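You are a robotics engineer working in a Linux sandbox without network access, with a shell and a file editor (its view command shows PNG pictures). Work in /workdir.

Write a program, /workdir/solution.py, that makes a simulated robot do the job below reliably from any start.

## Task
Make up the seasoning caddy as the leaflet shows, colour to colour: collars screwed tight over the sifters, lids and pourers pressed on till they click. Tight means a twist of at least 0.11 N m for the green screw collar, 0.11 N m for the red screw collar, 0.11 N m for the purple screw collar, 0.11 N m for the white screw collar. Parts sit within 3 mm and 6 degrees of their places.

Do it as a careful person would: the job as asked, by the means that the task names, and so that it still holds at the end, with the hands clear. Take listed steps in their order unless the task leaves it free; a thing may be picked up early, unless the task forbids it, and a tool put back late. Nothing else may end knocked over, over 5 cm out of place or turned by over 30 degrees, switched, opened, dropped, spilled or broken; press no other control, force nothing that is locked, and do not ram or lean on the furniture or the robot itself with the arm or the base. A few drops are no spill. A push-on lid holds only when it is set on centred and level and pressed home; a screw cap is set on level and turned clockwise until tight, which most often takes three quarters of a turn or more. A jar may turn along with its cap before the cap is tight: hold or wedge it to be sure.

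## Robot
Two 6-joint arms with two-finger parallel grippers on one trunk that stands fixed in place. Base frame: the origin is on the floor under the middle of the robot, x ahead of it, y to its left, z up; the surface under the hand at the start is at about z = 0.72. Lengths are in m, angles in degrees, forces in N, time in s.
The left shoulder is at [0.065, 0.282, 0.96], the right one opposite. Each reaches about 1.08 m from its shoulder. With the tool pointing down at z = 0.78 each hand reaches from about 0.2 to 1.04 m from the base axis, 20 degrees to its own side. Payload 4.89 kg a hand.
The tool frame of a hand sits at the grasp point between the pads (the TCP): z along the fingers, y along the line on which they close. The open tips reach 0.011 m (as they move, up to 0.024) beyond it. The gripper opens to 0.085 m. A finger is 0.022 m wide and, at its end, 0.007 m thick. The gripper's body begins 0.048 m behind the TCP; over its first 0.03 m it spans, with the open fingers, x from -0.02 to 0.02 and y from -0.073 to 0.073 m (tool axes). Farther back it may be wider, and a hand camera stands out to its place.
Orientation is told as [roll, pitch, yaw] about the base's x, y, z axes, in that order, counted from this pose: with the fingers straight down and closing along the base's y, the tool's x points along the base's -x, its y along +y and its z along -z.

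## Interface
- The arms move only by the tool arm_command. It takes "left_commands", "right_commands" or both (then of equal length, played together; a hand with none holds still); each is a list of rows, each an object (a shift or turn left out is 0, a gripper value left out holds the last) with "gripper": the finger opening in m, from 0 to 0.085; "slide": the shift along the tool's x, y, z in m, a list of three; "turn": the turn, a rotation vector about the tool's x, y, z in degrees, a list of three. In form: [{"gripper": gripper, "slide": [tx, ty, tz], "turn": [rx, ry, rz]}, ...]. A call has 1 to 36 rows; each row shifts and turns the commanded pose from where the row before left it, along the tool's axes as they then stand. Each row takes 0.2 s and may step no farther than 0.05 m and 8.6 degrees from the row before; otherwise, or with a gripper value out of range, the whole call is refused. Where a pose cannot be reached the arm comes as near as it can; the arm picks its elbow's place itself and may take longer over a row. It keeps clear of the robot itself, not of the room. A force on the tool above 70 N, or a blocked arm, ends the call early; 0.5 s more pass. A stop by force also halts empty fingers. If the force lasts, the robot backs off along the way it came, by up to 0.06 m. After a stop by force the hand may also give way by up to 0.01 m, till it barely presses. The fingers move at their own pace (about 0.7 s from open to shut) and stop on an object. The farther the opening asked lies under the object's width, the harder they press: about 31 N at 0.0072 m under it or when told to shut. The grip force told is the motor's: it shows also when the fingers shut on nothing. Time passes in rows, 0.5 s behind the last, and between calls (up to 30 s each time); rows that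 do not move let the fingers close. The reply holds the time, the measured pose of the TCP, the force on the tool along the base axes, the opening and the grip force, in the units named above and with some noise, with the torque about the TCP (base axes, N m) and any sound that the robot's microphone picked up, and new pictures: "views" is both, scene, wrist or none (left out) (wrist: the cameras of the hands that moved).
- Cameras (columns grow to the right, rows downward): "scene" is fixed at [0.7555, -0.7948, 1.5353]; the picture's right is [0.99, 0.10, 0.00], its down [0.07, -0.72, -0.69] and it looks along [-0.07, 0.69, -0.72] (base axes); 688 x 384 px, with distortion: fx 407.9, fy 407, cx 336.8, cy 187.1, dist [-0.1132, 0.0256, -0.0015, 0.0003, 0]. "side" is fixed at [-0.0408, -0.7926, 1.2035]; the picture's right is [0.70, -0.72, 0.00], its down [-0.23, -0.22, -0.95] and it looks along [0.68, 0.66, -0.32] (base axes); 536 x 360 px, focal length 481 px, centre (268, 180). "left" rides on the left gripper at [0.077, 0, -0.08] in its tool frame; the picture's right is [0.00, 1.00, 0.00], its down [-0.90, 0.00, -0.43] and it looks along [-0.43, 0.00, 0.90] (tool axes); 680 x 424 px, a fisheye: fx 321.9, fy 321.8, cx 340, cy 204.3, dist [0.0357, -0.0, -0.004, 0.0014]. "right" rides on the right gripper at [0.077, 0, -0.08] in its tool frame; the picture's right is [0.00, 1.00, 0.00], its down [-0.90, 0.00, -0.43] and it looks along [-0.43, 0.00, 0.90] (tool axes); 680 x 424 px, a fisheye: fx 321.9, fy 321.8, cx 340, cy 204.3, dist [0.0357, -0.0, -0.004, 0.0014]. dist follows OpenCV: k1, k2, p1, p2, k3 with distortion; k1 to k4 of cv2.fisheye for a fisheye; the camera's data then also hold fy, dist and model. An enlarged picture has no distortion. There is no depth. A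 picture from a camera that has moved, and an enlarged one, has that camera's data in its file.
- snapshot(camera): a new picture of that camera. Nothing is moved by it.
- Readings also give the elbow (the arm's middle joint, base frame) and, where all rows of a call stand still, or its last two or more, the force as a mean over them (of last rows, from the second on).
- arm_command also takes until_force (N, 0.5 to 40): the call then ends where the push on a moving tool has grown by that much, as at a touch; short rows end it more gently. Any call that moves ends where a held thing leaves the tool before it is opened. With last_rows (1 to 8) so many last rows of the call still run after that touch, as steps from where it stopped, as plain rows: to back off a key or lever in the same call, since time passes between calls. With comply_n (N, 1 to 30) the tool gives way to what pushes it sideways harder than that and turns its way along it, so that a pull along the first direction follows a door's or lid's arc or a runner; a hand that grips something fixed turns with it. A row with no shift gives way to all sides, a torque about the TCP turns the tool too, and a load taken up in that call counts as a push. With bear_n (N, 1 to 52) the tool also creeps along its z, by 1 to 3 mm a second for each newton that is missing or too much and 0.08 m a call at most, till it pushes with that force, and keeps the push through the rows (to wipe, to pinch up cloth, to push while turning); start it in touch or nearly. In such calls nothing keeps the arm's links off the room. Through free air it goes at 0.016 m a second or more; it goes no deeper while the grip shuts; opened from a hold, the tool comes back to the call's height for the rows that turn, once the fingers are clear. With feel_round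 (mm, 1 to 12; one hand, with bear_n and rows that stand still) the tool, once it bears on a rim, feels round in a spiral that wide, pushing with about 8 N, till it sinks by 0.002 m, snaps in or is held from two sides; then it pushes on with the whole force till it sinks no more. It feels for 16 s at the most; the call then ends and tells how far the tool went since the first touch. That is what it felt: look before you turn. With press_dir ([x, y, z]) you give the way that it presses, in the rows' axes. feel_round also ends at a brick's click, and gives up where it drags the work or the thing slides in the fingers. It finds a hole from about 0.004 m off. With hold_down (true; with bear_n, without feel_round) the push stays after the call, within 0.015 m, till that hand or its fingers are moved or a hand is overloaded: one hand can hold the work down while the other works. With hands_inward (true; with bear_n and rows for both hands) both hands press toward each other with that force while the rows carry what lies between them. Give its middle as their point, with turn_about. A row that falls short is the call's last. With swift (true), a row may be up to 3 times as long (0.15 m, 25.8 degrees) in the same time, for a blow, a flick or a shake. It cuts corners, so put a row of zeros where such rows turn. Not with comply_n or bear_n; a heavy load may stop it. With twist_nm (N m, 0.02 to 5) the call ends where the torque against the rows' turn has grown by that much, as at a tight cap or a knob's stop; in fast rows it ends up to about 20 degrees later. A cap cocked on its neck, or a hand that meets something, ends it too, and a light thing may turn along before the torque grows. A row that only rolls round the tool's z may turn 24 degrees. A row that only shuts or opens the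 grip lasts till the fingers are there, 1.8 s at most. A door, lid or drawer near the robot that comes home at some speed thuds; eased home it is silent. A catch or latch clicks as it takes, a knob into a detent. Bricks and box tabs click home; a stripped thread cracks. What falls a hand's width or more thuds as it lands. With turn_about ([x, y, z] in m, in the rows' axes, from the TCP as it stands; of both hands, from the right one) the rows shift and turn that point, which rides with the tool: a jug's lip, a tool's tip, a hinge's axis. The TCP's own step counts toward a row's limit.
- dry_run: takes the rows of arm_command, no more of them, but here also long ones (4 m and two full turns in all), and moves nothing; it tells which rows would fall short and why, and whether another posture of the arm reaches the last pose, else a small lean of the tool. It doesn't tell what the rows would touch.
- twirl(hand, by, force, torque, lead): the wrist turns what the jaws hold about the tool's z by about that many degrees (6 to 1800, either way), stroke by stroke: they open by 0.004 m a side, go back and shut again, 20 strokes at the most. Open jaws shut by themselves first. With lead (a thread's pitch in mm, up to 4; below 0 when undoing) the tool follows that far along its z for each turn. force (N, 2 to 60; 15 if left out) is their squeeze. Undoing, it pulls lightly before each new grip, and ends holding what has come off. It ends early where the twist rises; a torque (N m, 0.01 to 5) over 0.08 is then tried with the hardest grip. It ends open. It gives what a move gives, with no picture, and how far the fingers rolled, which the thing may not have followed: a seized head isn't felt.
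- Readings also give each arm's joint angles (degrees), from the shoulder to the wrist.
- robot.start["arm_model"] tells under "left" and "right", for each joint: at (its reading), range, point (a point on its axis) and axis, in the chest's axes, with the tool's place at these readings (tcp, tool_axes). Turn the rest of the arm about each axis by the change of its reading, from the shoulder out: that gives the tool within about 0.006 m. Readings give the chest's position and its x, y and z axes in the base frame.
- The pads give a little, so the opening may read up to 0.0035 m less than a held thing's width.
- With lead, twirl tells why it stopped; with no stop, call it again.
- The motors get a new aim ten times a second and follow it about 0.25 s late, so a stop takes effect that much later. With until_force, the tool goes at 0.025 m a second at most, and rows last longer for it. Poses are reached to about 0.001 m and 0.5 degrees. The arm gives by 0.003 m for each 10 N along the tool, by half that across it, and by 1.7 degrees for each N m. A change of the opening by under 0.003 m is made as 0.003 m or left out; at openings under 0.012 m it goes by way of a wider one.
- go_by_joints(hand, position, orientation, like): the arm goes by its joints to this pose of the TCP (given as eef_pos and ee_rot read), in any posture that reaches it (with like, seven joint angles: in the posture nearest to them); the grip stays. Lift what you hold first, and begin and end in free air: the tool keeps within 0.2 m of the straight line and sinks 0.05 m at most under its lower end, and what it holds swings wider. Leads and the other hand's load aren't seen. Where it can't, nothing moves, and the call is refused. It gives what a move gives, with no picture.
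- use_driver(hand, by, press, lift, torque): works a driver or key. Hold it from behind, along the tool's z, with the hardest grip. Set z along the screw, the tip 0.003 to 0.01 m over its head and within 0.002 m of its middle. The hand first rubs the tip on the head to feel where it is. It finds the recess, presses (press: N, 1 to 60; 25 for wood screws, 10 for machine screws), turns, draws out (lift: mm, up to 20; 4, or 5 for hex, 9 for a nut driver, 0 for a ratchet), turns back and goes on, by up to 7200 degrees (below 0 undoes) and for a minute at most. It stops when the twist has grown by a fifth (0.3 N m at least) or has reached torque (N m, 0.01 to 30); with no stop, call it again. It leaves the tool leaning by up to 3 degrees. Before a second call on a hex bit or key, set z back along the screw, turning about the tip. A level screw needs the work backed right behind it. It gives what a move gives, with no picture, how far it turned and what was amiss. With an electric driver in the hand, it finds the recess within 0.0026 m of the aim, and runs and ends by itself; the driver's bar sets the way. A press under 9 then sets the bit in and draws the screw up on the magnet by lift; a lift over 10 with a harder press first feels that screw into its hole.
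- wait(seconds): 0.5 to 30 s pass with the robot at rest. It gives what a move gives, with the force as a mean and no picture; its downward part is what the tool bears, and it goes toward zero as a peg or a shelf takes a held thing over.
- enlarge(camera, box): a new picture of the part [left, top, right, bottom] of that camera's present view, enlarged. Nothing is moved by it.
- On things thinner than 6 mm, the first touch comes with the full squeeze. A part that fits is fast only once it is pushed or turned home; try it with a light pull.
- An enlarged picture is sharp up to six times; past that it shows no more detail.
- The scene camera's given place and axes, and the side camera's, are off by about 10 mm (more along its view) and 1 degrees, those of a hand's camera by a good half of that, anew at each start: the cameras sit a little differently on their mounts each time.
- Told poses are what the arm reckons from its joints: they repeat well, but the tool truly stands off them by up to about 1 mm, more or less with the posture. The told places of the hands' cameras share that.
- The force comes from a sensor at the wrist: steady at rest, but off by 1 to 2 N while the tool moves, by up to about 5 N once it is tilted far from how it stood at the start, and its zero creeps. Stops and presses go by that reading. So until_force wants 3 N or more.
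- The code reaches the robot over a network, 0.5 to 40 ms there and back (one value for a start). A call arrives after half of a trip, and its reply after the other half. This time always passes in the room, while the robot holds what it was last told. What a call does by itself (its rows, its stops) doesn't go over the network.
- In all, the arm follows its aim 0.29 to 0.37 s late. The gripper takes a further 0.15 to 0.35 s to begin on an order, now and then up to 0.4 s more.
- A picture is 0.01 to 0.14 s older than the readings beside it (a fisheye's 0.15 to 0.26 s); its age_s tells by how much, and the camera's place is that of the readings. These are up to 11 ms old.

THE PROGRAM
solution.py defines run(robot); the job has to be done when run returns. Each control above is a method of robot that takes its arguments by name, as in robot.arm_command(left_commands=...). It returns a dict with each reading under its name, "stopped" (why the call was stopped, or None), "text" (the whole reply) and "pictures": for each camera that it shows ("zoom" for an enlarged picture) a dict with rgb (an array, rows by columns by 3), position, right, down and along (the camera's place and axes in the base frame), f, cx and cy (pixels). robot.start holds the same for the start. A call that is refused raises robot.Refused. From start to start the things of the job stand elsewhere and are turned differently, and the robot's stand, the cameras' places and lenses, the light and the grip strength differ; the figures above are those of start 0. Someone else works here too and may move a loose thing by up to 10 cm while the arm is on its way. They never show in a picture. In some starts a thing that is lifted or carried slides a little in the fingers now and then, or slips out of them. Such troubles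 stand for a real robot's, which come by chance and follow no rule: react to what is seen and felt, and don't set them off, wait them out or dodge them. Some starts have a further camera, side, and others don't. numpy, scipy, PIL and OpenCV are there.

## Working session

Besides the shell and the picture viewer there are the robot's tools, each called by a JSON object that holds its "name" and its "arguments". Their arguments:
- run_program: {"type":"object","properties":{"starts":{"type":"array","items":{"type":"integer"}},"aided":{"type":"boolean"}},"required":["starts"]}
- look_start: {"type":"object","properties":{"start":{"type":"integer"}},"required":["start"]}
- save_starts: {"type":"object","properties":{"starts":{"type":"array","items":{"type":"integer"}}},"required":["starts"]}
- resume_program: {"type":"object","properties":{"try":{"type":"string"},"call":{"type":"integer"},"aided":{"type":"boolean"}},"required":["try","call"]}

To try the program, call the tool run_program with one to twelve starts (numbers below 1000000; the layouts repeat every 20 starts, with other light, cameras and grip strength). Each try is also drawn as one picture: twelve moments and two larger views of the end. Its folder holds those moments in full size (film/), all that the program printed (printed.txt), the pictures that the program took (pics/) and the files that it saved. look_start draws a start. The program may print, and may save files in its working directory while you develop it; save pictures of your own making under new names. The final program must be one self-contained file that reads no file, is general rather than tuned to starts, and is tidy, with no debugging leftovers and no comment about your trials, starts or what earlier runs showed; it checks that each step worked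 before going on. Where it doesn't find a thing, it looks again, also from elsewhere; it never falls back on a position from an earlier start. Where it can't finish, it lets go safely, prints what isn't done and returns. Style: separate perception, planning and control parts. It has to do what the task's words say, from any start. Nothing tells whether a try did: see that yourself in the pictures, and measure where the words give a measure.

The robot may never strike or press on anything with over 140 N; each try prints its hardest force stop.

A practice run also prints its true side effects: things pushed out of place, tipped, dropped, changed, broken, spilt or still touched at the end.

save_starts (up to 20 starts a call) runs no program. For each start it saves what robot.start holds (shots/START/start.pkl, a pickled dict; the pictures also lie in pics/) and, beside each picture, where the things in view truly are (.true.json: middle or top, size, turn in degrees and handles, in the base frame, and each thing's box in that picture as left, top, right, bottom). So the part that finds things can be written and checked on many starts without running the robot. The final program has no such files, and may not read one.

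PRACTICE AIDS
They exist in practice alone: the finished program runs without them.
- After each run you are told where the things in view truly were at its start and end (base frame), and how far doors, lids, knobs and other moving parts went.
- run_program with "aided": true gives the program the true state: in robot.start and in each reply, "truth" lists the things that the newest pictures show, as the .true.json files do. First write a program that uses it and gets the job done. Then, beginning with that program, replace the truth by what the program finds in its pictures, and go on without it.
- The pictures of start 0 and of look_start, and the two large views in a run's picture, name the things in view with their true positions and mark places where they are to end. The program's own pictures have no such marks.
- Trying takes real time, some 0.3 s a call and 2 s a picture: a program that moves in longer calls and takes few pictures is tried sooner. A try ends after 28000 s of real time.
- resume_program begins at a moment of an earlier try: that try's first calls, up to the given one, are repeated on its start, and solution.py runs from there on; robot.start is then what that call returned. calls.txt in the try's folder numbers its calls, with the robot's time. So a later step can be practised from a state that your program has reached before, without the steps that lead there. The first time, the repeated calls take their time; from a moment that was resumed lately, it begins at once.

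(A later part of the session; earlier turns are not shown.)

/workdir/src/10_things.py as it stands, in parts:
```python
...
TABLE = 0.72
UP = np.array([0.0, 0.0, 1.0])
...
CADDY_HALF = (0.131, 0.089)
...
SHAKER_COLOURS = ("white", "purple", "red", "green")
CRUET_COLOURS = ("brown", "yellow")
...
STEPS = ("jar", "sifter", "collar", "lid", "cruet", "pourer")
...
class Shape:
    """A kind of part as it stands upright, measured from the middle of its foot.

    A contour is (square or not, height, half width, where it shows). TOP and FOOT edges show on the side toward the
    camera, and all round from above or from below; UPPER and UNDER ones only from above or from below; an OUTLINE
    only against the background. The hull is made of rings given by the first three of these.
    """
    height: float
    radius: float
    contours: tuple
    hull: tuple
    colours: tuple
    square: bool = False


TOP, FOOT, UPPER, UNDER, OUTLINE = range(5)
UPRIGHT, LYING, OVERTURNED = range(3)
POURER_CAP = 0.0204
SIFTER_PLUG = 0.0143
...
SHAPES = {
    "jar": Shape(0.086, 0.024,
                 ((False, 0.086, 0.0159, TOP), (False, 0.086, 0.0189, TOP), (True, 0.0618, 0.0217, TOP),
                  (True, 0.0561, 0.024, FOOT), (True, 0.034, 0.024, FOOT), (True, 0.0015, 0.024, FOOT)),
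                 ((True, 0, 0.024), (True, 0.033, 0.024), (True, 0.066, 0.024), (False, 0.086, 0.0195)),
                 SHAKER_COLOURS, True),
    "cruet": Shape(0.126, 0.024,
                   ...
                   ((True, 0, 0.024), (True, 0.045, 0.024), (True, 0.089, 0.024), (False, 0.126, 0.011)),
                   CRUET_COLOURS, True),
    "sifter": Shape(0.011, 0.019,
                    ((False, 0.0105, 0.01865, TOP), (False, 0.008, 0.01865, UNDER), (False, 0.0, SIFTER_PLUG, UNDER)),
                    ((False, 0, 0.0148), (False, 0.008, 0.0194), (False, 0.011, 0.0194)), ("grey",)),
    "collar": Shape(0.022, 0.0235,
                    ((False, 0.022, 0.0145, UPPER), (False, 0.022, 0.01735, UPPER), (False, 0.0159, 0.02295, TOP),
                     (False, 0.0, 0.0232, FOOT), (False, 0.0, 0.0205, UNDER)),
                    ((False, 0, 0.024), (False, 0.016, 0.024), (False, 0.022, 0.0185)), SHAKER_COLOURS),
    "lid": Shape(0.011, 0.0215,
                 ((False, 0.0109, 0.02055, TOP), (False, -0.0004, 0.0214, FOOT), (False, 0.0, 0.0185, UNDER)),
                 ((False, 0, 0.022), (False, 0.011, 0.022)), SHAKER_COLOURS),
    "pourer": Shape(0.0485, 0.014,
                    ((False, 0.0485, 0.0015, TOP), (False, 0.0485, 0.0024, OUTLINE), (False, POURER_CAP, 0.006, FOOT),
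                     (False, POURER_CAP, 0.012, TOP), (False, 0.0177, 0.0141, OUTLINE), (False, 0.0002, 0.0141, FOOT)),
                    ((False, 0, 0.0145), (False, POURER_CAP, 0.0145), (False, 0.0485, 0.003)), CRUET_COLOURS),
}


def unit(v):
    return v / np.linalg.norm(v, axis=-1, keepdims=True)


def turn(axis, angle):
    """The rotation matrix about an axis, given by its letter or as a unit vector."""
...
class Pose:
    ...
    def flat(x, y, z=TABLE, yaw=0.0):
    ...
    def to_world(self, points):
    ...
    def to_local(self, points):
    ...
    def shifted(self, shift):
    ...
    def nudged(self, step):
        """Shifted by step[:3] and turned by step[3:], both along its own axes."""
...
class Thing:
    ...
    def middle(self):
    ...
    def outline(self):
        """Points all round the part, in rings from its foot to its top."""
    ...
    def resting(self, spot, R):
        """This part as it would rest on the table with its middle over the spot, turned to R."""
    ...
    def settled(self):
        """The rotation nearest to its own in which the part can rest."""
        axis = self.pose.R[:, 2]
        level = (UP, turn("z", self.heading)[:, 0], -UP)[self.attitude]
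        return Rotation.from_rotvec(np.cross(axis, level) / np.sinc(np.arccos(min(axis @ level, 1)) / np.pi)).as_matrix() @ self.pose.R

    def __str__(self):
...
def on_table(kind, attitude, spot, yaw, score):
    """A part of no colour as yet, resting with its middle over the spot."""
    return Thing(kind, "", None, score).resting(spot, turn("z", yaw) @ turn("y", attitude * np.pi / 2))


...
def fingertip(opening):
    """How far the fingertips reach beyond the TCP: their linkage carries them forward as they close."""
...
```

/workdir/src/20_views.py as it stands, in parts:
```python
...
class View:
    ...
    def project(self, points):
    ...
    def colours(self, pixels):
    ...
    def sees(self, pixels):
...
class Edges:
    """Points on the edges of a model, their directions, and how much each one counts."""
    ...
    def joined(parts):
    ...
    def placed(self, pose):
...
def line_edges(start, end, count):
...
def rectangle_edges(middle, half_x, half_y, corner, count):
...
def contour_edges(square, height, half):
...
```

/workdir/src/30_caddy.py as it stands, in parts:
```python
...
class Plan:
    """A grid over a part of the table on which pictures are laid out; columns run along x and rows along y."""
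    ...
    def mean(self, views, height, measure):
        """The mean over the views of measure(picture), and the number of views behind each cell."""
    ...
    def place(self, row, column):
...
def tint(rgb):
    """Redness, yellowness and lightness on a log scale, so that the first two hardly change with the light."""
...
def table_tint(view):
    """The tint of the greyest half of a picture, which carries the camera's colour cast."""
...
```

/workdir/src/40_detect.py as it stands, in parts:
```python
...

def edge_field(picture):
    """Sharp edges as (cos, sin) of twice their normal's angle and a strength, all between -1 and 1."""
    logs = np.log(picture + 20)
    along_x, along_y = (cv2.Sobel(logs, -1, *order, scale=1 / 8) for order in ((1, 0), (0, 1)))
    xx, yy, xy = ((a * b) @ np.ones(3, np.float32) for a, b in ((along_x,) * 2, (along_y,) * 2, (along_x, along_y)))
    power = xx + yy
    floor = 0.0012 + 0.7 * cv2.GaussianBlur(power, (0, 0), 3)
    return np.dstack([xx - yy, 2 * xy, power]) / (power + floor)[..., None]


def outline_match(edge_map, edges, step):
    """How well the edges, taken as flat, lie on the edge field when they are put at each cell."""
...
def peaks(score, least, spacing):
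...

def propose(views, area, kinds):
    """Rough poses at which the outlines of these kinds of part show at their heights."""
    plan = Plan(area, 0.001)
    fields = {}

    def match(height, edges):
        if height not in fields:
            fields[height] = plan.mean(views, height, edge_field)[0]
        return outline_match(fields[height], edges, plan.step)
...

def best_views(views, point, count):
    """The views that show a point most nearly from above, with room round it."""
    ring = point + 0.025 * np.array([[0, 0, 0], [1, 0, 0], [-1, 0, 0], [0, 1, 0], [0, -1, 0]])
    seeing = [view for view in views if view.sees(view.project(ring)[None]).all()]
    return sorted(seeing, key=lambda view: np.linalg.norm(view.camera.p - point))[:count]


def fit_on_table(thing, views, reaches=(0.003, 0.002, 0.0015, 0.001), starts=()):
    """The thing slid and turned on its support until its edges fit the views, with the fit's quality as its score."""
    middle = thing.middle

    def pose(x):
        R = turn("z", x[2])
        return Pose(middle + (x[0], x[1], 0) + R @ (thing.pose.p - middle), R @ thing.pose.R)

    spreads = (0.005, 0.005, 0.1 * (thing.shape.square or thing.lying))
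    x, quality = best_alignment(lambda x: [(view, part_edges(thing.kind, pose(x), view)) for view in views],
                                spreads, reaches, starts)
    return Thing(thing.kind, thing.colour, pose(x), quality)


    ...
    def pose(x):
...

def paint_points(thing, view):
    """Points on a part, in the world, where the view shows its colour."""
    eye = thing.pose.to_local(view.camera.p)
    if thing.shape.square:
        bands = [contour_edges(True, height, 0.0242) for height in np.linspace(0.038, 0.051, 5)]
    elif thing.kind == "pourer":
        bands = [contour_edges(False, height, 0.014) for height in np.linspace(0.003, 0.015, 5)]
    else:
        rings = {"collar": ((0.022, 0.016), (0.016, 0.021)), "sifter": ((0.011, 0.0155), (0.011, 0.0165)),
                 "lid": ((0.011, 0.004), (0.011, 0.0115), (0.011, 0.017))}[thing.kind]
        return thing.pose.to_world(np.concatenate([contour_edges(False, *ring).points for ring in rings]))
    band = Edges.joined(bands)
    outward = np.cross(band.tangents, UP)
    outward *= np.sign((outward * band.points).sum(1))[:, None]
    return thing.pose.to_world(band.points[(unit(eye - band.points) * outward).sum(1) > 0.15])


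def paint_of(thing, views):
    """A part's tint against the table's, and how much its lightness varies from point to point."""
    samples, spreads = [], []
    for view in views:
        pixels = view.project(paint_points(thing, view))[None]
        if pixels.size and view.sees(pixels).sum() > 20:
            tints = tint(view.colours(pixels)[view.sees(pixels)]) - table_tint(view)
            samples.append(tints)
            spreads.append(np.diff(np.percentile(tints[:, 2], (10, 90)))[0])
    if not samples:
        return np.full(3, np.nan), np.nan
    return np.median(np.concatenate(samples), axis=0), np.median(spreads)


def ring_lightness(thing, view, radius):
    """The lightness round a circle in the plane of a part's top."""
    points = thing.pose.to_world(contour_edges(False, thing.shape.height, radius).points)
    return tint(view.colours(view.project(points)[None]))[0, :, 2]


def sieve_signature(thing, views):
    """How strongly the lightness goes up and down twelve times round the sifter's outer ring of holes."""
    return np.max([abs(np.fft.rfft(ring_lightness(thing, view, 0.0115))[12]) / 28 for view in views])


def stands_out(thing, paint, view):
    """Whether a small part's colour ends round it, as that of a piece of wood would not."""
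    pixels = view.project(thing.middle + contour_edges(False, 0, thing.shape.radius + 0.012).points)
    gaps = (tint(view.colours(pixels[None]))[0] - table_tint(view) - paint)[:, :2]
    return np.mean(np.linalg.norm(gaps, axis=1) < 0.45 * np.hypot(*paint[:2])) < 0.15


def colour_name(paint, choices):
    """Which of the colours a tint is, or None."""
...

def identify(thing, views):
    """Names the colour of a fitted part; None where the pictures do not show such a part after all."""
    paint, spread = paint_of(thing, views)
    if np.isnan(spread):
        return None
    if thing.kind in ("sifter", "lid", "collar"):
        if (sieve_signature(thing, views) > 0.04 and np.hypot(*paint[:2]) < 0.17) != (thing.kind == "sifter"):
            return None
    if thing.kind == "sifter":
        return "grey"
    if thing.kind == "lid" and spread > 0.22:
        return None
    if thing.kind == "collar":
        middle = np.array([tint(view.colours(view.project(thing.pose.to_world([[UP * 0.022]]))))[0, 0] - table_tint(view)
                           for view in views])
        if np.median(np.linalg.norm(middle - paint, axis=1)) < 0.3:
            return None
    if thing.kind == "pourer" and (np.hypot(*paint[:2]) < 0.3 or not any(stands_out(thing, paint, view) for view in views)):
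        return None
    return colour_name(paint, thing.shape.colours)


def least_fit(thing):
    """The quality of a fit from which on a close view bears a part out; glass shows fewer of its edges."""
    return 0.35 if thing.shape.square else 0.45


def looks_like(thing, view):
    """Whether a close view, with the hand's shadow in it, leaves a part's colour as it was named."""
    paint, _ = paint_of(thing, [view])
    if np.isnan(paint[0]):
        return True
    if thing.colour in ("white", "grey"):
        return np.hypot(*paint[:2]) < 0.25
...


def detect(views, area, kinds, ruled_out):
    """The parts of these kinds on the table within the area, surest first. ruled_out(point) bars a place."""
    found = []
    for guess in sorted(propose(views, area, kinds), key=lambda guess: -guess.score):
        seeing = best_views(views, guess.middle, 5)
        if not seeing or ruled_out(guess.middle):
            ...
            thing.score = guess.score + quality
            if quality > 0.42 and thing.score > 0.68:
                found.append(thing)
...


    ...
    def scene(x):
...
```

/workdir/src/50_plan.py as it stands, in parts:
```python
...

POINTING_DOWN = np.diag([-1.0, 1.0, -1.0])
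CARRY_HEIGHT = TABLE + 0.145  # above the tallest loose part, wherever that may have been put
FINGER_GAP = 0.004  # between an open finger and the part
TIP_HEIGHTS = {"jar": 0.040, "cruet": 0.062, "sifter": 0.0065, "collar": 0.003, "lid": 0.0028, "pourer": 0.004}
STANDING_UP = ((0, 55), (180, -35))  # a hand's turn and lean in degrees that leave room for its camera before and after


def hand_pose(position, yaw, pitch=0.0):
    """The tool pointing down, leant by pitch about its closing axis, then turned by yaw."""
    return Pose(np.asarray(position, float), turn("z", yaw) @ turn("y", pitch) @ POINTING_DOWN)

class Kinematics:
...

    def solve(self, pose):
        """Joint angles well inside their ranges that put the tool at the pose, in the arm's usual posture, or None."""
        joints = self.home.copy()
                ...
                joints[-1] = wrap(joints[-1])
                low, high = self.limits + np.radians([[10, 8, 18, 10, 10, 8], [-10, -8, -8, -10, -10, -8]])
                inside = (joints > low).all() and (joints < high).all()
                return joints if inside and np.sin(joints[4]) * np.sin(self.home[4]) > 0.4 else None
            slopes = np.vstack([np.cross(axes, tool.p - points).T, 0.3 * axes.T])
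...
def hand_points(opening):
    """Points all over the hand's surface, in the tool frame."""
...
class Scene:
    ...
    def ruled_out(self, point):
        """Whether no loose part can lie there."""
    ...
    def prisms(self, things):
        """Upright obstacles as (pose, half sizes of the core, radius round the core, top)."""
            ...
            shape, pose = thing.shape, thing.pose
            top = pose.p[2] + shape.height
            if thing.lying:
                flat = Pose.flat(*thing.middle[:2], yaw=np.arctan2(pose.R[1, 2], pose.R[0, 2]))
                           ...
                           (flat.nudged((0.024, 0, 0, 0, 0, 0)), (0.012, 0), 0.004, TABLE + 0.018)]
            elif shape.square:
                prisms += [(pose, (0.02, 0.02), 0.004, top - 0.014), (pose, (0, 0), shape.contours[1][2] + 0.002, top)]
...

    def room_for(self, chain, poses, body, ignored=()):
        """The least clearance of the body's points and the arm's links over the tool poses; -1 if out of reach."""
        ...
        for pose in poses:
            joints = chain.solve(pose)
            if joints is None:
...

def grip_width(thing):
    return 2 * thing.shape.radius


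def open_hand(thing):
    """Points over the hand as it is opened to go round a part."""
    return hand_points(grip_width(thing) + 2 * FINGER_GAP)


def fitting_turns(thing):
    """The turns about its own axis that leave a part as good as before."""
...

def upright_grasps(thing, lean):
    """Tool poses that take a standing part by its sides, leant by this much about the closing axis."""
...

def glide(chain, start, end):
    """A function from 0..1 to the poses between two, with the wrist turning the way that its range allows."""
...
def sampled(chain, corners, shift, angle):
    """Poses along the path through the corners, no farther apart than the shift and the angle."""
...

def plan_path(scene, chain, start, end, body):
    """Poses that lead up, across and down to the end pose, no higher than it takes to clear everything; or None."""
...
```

```bash
cd /workdir; cat > dev/ed.py <<'EOF'
def sub(path, a, b, n=1):
    s=open(path).read()
    assert s.count(a)>=1, (path, a)
    if n==1: assert s.count(a)==1, (path, a, s.count(a))
    open(path,'w').write(s.replace(a,b))
def between(path, a, b, new):
    """replaces from the start of a up to the start of b (b None: to the end)"""
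    s=open(path).read()
    assert s.count(a)==1, (path, a, s.count(a))
    i=s.index(a); j=len(s) if b is None else s.index(b,i)
    open(path,'w').write(s[:i]+new+s[j:])
EOF
export PYTHONPATH=$PYTHONPATH:dev; python3 - <<'EOF'
from ed import *
f='src/10_things.py'
sub(f,'''        return Rotation.from_rotvec(np.cross(axis, level) / np.sinc(np.arccos(min(axis @ level, 1)) / np.pi)).as_matrix() @ self.pose.R
''','''        return Rotation.from_quat([*np.cross(axis, level), 1 + axis @ level]).as_matrix() @ self.pose.R
''')
sub(f,'''    return Thing(kind, "", None, score).resting(spot, turn("z", yaw) @ turn("y", attitude * np.pi / 2))
''','''    R = turn("z", yaw) @ turn("y", attitude * np.pi / 2)
    return Thing(kind, "", Pose(np.zeros(3), R), score).resting(spot, R)
''')
sub(f,'''    colours: tuple
    square: bool = False
''','''    colours: tuple
    attitudes: tuple  # in which it can rest on the table; the first is how it is laid out

    @property
    def square(self):
        return self.hull[0][0]
''')
sub(f,'SHAKER_COLOURS, True),','SHAKER_COLOURS, (UPRIGHT,)),')
sub(f,'CRUET_COLOURS, True),','CRUET_COLOURS, (UPRIGHT,)),')
sub(f,'(False, 0.011, 0.0194)), ("grey",)),','(False, 0.011, 0.0194)),\n                    ("grey",), (UPRIGHT, OVERTURNED)),')
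sub(f,'(False, 0.022, 0.0185)), SHAKER_COLOURS),','(False, 0.022, 0.0185)),\n                    SHAKER_COLOURS, (UPRIGHT, LYING, OVERTURNED)),')
sub(f,'(False, 0.011, 0.022)), SHAKER_COLOURS),','(False, 0.011, 0.022)),\n                 SHAKER_COLOURS, (UPRIGHT, LYING, OVERTURNED)),')
sub(f,'(False, 0.0485, 0.003)), CRUET_COLOURS),','(False, 0.0485, 0.003)),\n                    CRUET_COLOURS, (LYING, UPRIGHT)),')

f='src/40_detect.py'
between(f,'def propose(','def best_views','''def top_view(kind, attitude):
    """What shows of a resting part from above, as flat edges round its middle: (height, edges, weight, angles to try)."""
    shape = SHAPES[kind]
    if attitude == LYING:
        radius, headings = shape.radius, np.radians(np.arange(0, 360, 10))
        if kind == "pourer":
            spout = [line_edges((0.017, side * 0.0042, 0), (0.037, side * 0.0025, 0), 10) for side in (-1, 1)]
            return [(radius, Edges.joined([rectangle_edges((0, 0, 0), POURER_CAP / 2, radius, 0.002, 12), *spout]), 1, headings)]
        rims = [line_edges((height - shape.height / 2, -0.7 * half, 0), (height - shape.height / 2, 0.7 * half, 0), 20)
                for _, height, half in shape.hull[:2]]
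        ends = [line_edges(rims[0].points[end] * (1, 1 / 0.7, 1), rims[1].points[end] * (1, 1 / 0.7, 1), 10) for end in (0, -1)]
        return [(1.85 * radius, Edges.joined(rims), 0.5, headings), (1.1 * radius, Edges.joined(ends), 0.5, headings)]
    shown = (TOP, UPPER, OUTLINE) if attitude == UPRIGHT else (FOOT, UNDER)
    contours = [contour[:3] for contour in shape.contours if contour[3] in shown and contour[2] > 0.007]
    rings = sum(not square for square, _, _ in contours)
    return [(height if attitude == UPRIGHT else shape.height - height, contour_edges(square, 0, half),
             0.6 if square else (0.4 if shape.square else 1) / rings, np.radians(np.arange(0, 90, 6) if square else [0]))
            for square, height, half in contours]


def propose(views, area, sought):
    """Rough poses at which the outlines of the sought kinds and attitudes show at their heights."""
    plan = Plan(area, 0.001)
    fields, proposals = {}, []
    for kind, attitude in sought:
        scores = 0
        for height, edges, weight, angles in top_view(kind, attitude):
            height = round(height, 3)
            if height not in fields:
                fields[height] = plan.mean(views, height, edge_field)[0]
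            scores = scores + weight * np.stack([
                outline_match(fields[height], edges.placed(Pose.flat(0, 0, 0, angle)), plan.step) for angle in angles])
        score, yaws = scores.max(0), scores.argmax(0) * np.radians(10 if attitude == LYING else 6)
        if kind == "pourer":
            yellowness = cv2.blur(plan.mean(views, SHAPES[kind].radius, tint)[0][..., 1], (13, 13))
            score = score * (yellowness > np.median(yellowness) + 0.3)
        proposals += [on_table(kind, attitude, plan.place(*cell), yaws[cell], score[cell])
                      for cell in peaks(score, 0.17 if attitude == LYING else 0.2, 21)[:30]]
    return proposals


''')
sub(f,'(thing.shape.square or thing.lying))','(thing.shape.square or thing.attitude == LYING))')
between(f,'def paint_points(','def stands_out','''def paint_points(thing, view):
    """Points on a part, in the world, where the view shows its colour."""
    shape = thing.shape
    if not shape.square and thing.kind != "pourer" and thing.attitude != LYING:
        rings = PAINTED_RINGS[thing.kind][thing.attitude == OVERTURNED]
        return thing.pose.to_world(np.concatenate([contour_edges(False, *ring).points for ring in rings]))
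    heights = np.linspace(0.038, 0.051, 5) if shape.square else np.linspace(0.003, min(thing.length - 0.003, 0.014), 5)
    band = Edges.joined([contour_edges(shape.square, height, shape.radius) for height in heights])
    outward = np.cross(band.tangents, UP)
    outward *= np.sign((outward * band.points).sum(1))[:, None]
    facing = (unit(thing.pose.to_local(view.camera.p) - band.points) * outward).sum(1)
    return thing.pose.to_world(band.points[facing > 0.15])


def paint_of(thing, views):
    """A part's tint against the table's; None if the views do not show it."""
    samples = []
    for view in views:
        pixels = view.project(paint_points(thing, view))[None]
        if pixels.size and view.sees(pixels).sum() > 20:
            samples.append(tint(view.colours(pixels)[view.sees(pixels)]) - table_tint(view))
    return np.median(np.concatenate(samples), axis=0) if samples else None


def ring_tints(thing, view, radius):
    """The tints round a circle in the plane of whichever end of a part is up."""
    ring = contour_edges(False, thing.shape.height * (thing.attitude == UPRIGHT), radius)
    return tint(view.colours(view.project(thing.pose.to_world(ring.points))[None]))[0]


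def ring_step(thing, views, inner, outer):
    """How much the tint changes between two such circles, all the way round and not only where a shadow ends."""
    steps = np.concatenate([ring_tints(thing, view, outer) - ring_tints(thing, view, inner) for view in views])
    return np.linalg.norm(np.median(steps, axis=0))


def shows_sieve(thing, views):
    """Whether the lightness goes up and down twelve times round what would be a sifter's outer ring of holes."""
    waves = abs(np.fft.rfft([ring_tints(thing, view, 0.0115)[:, 2] for view in views])) / 28
    return (waves[:, 12] > 3 * (0.003 + np.sqrt((waves[:, [7, 8, 9, 15, 16, 17]] ** 2).mean(1)))).any()


''')
between(f,'def identify(','def least_fit','''def has_its_marks(thing, paint, views):
    """Whether the views show what sets a part in this attitude apart from others of much the same outline."""
    chroma = np.hypot(*paint[:2])
    if thing.shape.square:
        return True
    if thing.kind == "pourer":
        return chroma > 0.3 and any(stands_out(thing, paint, view) for view in views)
    if thing.attitude == LYING:
        return chroma > 0.3 or paint[2] > 0.15
    if (chroma < 0.17 and shows_sieve(thing, views)) != ((thing.kind, thing.attitude) == ("sifter", UPRIGHT)):
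        return False
    if thing.kind == "sifter":
        return chroma < 0.17
    if thing.kind == "collar":
        return ring_step(thing, views, 0.004, 0.016 if thing.attitude == UPRIGHT else 0.022) > 0.25
    return (ring_step(thing, views, 0.016, 0.0195) > 0.14) == (thing.attitude == OVERTURNED)


def identify(thing, views):
    """Names the colour of a fitted part; None where the pictures do not show such a part after all."""
    paint = paint_of(thing, views)
    if paint is None or not has_its_marks(thing, paint, views):
        return None
    return "grey" if thing.kind == "sifter" else colour_name(paint, thing.shape.colours)


''')
sub(f,'''    paint, _ = paint_of(thing, [view])
    if np.isnan(paint[0]):''','''    paint = paint_of(thing, [view])
    if paint is None:''')
sub(f,'''def detect(views, area, kinds, ruled_out):
    """The parts of these kinds on the table within the area, surest first. ruled_out(point) bars a place."""
    found = []
    for guess in sorted(propose(views, area, kinds), key=lambda guess: -guess.score):''','''def detect(views, area, sought, ruled_out):
    """The parts of the sought kinds and attitudes within the area, surest first. ruled_out(point) bars a place."""
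    found = []
    for guess in sorted(propose(views, area, sought), key=lambda guess: -guess.score):''')
sub(f,'if quality > 0.42 and thing.score > 0.68:','if quality > 0.38 and thing.score > 0.68:')
f='src/10_things.py'
sub(f,'''

def unit(v):''','''PAINTED_RINGS = {  # (height, radius) of circles on which a part shows its colour: upright, and overturned
    "sifter": (((0.011, 0.0155), (0.011, 0.0165)), ((0, 0.005), (0, 0.01))),
    "collar": (((0.022, 0.016), (0.016, 0.021)), ((0, 0.022),)),
    "lid": (((0.011, 0.004), (0.011, 0.0115), (0.011, 0.017)), ((0, 0.02), (0.008, 0.004))),
}


def unit(v):''')
EOF
```

```text
(no output)
```

```bash
cd /workdir; export PYTHONPATH=$PYTHONPATH:dev; python3 - <<'EOF'
from ed import *
f='src/40_detect.py'
between(f,'def top_view(','def best_views','''def standing_outline(kind, attitude):
    """What shows all round an upright or overturned part from above: layers of (height, flat edges, weight, yaws)."""
    shape = SHAPES[kind]
    shown = (TOP, UPPER, OUTLINE) if attitude == UPRIGHT else (FOOT, UNDER)
    contours = [contour[:3] for contour in shape.contours if contour[3] in shown and contour[2] > 0.007]
    ring_weight = (0.4 if shape.square else 1) / sum(not square for square, _, _ in contours)
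    return [(height if attitude == UPRIGHT else shape.height - height, contour_edges(square, 0, half),
             0.6 if square else ring_weight, np.radians(np.arange(0, 90 if square else 1, 6)))
            for square, height, half in contours]


def lying_outline(kind):
    """Such layers for a part on its side, round its middle and with its top toward x."""
    shape, yaws = SHAPES[kind], np.radians(np.arange(0, 360, 10))
    radius = shape.radius
    if kind == "pourer":
        cap = rectangle_edges((0, 0, 0), POURER_CAP / 2, radius, 0.002, 12)
        spout = [line_edges((0.017, side * 0.0042, 0), (0.037, side * 0.0025, 0), 10) for side in (-1, 1)]
        return [(radius, Edges.joined([cap, *spout]), 1, yaws)]
    ends = [height - shape.height / 2 for _, height, _ in shape.hull[:2]]
    rims = [line_edges((x, -0.7 * radius, 0), (x, 0.7 * radius, 0), 20) for x in ends]
    flanks = [line_edges((ends[0], y, 0), (ends[1], y, 0), 10) for y in (-radius, radius)]
    return [(1.85 * radius, Edges.joined(rims), 0.6, yaws), (radius, Edges.joined(flanks), 0.4, yaws)]


def propose(views, area, sought):
    """Rough poses at which the outlines of the sought kinds and attitudes show at their heights."""
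    plan = Plan(area, 0.001)
    fields, proposals = {}, []
    for kind, attitude in sought:
        layers = lying_outline(kind) if attitude == LYING else standing_outline(kind, attitude)
        scores = np.float32(0)
        for height, edges, weight, yaws in layers:
            if height not in fields:
                fields[height] = plan.mean(views, height, edge_field)[0]
            scores = scores + weight * np.stack([
                outline_match(fields[height], edges.placed(Pose.flat(0, 0, 0, yaw)), plan.step) for yaw in yaws])
        score, best_yaw = scores.max(0), max((layer[3] for layer in layers), key=len)[scores.argmax(0)]
        if kind == "pourer":
            yellowness = cv2.blur(plan.mean(views, SHAPES[kind].radius, tint)[0][..., 1], (13, 13))
            score = score * (yellowness > np.median(yellowness) + 0.3)
        proposals += [on_table(kind, attitude, plan.place(*cell), best_yaw[cell], score[cell])
                      for cell in peaks(score, 0.17 if attitude == LYING else 0.2, 21)[:30]]
    return proposals


''')
sub(f,'''def edge_field(picture):''','''AS_LAID_OUT = [(kind, SHAPES[kind].attitudes[0]) for kind in STEPS]
ANY_WAY_UP = [(kind, attitude) for kind in STEPS for attitude in SHAPES[kind].attitudes]


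def edge_field(picture):''')

f='src/50_plan.py'
between(f,'POINTING_DOWN = np.diag','def hand_pose','''POINTING_DOWN = np.diag([-1.0, 1.0, -1.0])
CARRY_HEIGHT = TABLE + 0.145  # above the tallest loose part, wherever that may have been put
LOW_CARRY_HEIGHT = TABLE + 0.04  # above the small parts, so that a slip does little harm
LOW_CARRY_BERTH = 0.15  # from tall things, which may have been shifted since they were seen
FINGER_GAP = 0.004  # between an open finger and the part
TIP_HEIGHTS = {"jar": 0.040, "cruet": 0.062, "sifter": 0.0065, "collar": 0.003, "lid": 0.0028, "pourer": 0.004}
ROLLING_LEANS = np.radians((55, -35))  # a quarter turn apart; both keep the hand and its camera off the table


''')
sub(f,'''    def solve(self, pose):
        """Joint angles well inside their ranges that put the tool at the pose, in the arm's usual posture, or None."""''',
'''    def solve(self, pose, spare):
        """Joint angles that put the tool at the pose in the arm's usual posture, or None.

        They keep off the ends of their ranges: well with a spare of 1, not at all with 0.
        """''')
sub(f,'low, high = self.limits + np.radians(','low, high = self.limits + spare * np.radians(')
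sub(f,'np.sin(self.home[4]) > 0.4 else None','np.sin(self.home[4]) > 0.3 + 0.1 * spare else None')
between(f,'            top = pose.p[2] + shape.height\n','            elif shape.square:','''            top = thing.middle[2] + shape.height - thing.length / 2
            if thing.attitude == LYING:
                flat = Pose.flat(*thing.middle[:2], yaw=thing.heading)
                prisms.append((flat, (thing.length / 2, shape.radius), 0.0, TABLE + 2 * shape.radius))
                if thing.kind == "pourer":
                    prisms.append((flat.nudged((0.024, 0, 0, 0, 0, 0)), (0.012, 0), 0.004, TABLE + 0.018))
''')
sub(f,'''    def room_for(self, chain, poses, body, ignored=()):''','''    def off_caddy(self, points):
        """How far points are from the caddy, as seen from above."""
        return np.linalg.norm(np.maximum(abs(self.caddy.to_local(points)[..., :2]) - CADDY_HALF, 0), axis=-1)

    def off_tall_things(self, point):
        return min([self.off_caddy(point)] + [np.hypot(*(point - thing.middle)[:2]) - thing.shape.radius
                                              for thing in self.loose if thing.shape.height > 0.03 > thing.attitude])

    def room_for(self, chain, poses, body, ignored=(), spare=1.0):''')
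sub(f,'''        return min([self.off_caddy(point)] + [np.hypot(*(point - thing.middle)[:2]) - thing.shape.radius
                                              for thing in self.loose if thing.shape.height > 0.03 > thing.attitude])
''','''        tall = [thing for thing in self.loose if thing.shape.square]
        return min([self.off_caddy(point)] + [np.hypot(*(point - thing.middle)[:2]) - thing.shape.radius for thing in tall])
''')
sub(f,'joints = chain.solve(pose)','joints = chain.solve(pose, spare)')
between(f,'def grip_width(','def open_hand','''def grip_width(thing):
    """Where a part that rests like this is taken: an overturned sifter by its plug, all else at its widest."""
    return 2 * (SIFTER_PLUG if (thing.kind, thing.attitude) == ("sifter", OVERTURNED) else thing.shape.radius)


def clear_opening(thing):
    return 2 * (thing.shape.radius + FINGER_GAP)


''')
sub(f,'return hand_points(grip_width(thing) + 2 * FINGER_GAP)','return hand_points(clear_opening(thing))')
between(f,'def upright_grasps(','def glide(','''def grasp_at(thing, tips, yaw, lean):
    """The tool pose that has the ends of the fingers at this point once they have closed on the part."""
    tool = hand_pose(tips, yaw, lean)
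    return tool.shifted(-fingertip(grip_width(thing)) * tool.R[:, 2])


def standing_grasps(thing, lean):
    """Tool poses that take an upright or overturned part by its sides, leant by this much about the closing axis."""
    height = TIP_HEIGHTS[thing.kind] + 0.009 * abs(np.sin(lean)) - thing.length / 2
    return [grasp_at(thing, thing.middle + turn("z", yaw) @ (-0.007 * np.sin(2 * lean), 0, height), yaw, lean)
            for yaw in thing.pose.yaw + fitting_turns(thing)]


def lying_grasp(thing, about, lean):
    """The tool pose that takes a lying part across its axis, turned from its heading and leant by these angles."""
    depth = min(thing.shape.radius - 0.0035 - 0.011 * abs(np.sin(lean)), 0.0066)
    return grasp_at(thing, thing.pose.to_world(UP * 0.0113) - UP * depth, thing.heading + about, lean)


def rolling_grasps(thing):
    """Grasps, each list with its lean, from which a quarter turn of the hand brings a part nearer to upright."""
    if thing.attitude == LYING:
        return [([lying_grasp(thing, np.pi * (lean < 0), lean)], lean) for lean in ROLLING_LEANS]
    return [(standing_grasps(thing, lean), lean) for lean in ROLLING_LEANS]


def ways_to_bring(thing):
    """Ways to move a part that cannot be taken upright from straight above, best first.

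    Each is a list of grasps and how far the hand is to pitch before it puts the part down. A part that is not upright
    is rolled over by a quarter turn; where there is no room for that, it is first laid elsewhere.
    """
    if thing.attitude == LYING:
        shifts = [[lying_grasp(thing, about, lean) for about in (0, np.pi) for lean in np.radians(leans)]
                  for leans in ((0,), (20, -20), (40, -35))]
    else:
        shifts = [standing_grasps(thing, lean) for lean in np.radians((0, 15, -15, 30, -30, 42))]
    rolls = [] if thing.attitude == UPRIGHT else rolling_grasps(thing)
    return [(grasps, -np.sign(lean) * np.pi / 2) for grasps, lean in rolls] + [(grasps, 0.0) for grasps in shifts]


''')
between(f,'def plan_path(',None,'''def plain_routes(scene, chain, first, last):
    """Ways across between two poses: straight, bowed away from the trunk, and drawn back from the leaflet."""
    drawn_back = [pose.shifted((min(0, scene.leaflet.p[0] - 0.09 - pose.p[0]), 0, 0)) for pose in (first, last)]
    bow = glide(chain, first, last)[0](0.5)
    bow = bow.shifted((max(0, chain.base[0] + 0.45 - bow.p[0]), 0, 0))
    return [[first, last], [first, bow, last], [first, *drawn_back, last]]


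def routes_round_caddy(scene, chain, first, last):
    """The ways by the caddy's corners that beat the straight one for keeping a load off the open pockets, best first."""
    def cost(points):
        track = np.concatenate([np.linspace(a, b, 30) for a, b in zip(points, points[1:])])
        return np.linalg.norm(np.diff(track, axis=0), axis=1) @ (1 + 8 * (scene.off_caddy(track[1:]) < 0.025))

    corners = scene.caddy.to_world(np.array([(1, 1, 0), (1, -1, 0), (-1, -1, 0), (-1, 1, 0)]) * np.add((*CADDY_HALF, 0), 0.04))
    corners[:, 2] = max(first.p[2], last.p[2])
    ways = [[first.p, *corners[(start + step * np.arange(count)) % 4], last.p]
            for start in range(4) for step, count in ((1, 1), (1, 2), (-1, 2))]
    between = glide(chain, first, last)[0]
    routes = []
    for points in sorted((way for way in ways if cost(way) < cost([first.p, last.p]) - 0.1), key=cost)[:4]:
        lengths = np.cumsum(np.linalg.norm(np.diff(points, axis=0), axis=1))
        routes.append([first] + [Pose(point, between(length / lengths[-1]).R) for point, length in zip(points[1:], lengths)])
    return routes


def begun_low(scene, chain, route, body, height):
    """The route with its beginning brought down to this height, for as long as nothing tall is near."""
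    def lowered(pose):
        return pose.shifted(UP * (height - pose.p[2]))

    low = []
    for index, leg in enumerate(zip(route, route[1:])):
        poses = sampled(chain, list(leg), 0.025, 0.25)
        safe = list(itertools.takewhile(lambda pose: scene.off_tall_things(pose.p) > LOW_CARRY_BERTH
                                        and scene.room_for(chain, [lowered(pose)], body, spare=0.4) > 0.008, poses))
        if not safe:
            return route
        low += [lowered(safe[0]), lowered(safe[-1])]
        if len(safe) < len(poses):
            return low + [safe[-1]] + route[index + 1:]
    return low


def plan_path(scene, chain, start, end, body, loaded=False):
    """Poses that lead up, across and down to the end pose, no higher than it takes to clear everything; or None."""
    sag = max(pose.p[2] - pose.to_world(body)[:, 2].min() for pose in (start, end))
    most, best = -0.003, None
    for height in CARRY_HEIGHT + sag + np.arange(0, 0.16, 0.03):
        first, last = (pose.shifted(UP * max(0, height - pose.p[2])) for pose in (start, end))
        needed = np.clip(scene.room_for(chain, [first, last], body, spare=0.4) - 0.002, 0.004, 0.02)
        routes = routes_round_caddy(scene, chain, first, last) if loaded else []
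        for route in routes + plain_routes(scene, chain, first, last):
            surplus = scene.room_for(chain, sampled(chain, route, 0.025, 0.25), body, spare=0.4) - needed
            if surplus > most:
                most, best = surplus, route
            if most >= 0:
                break
        if most >= 0:
            break
    if best and loaded and start.p[2] < LOW_CARRY_HEIGHT + sag:
        best = begun_low(scene, chain, best, body, LOW_CARRY_HEIGHT + sag)
    return best and best + [end]
''')
EOF
```

```text
(no output)
```

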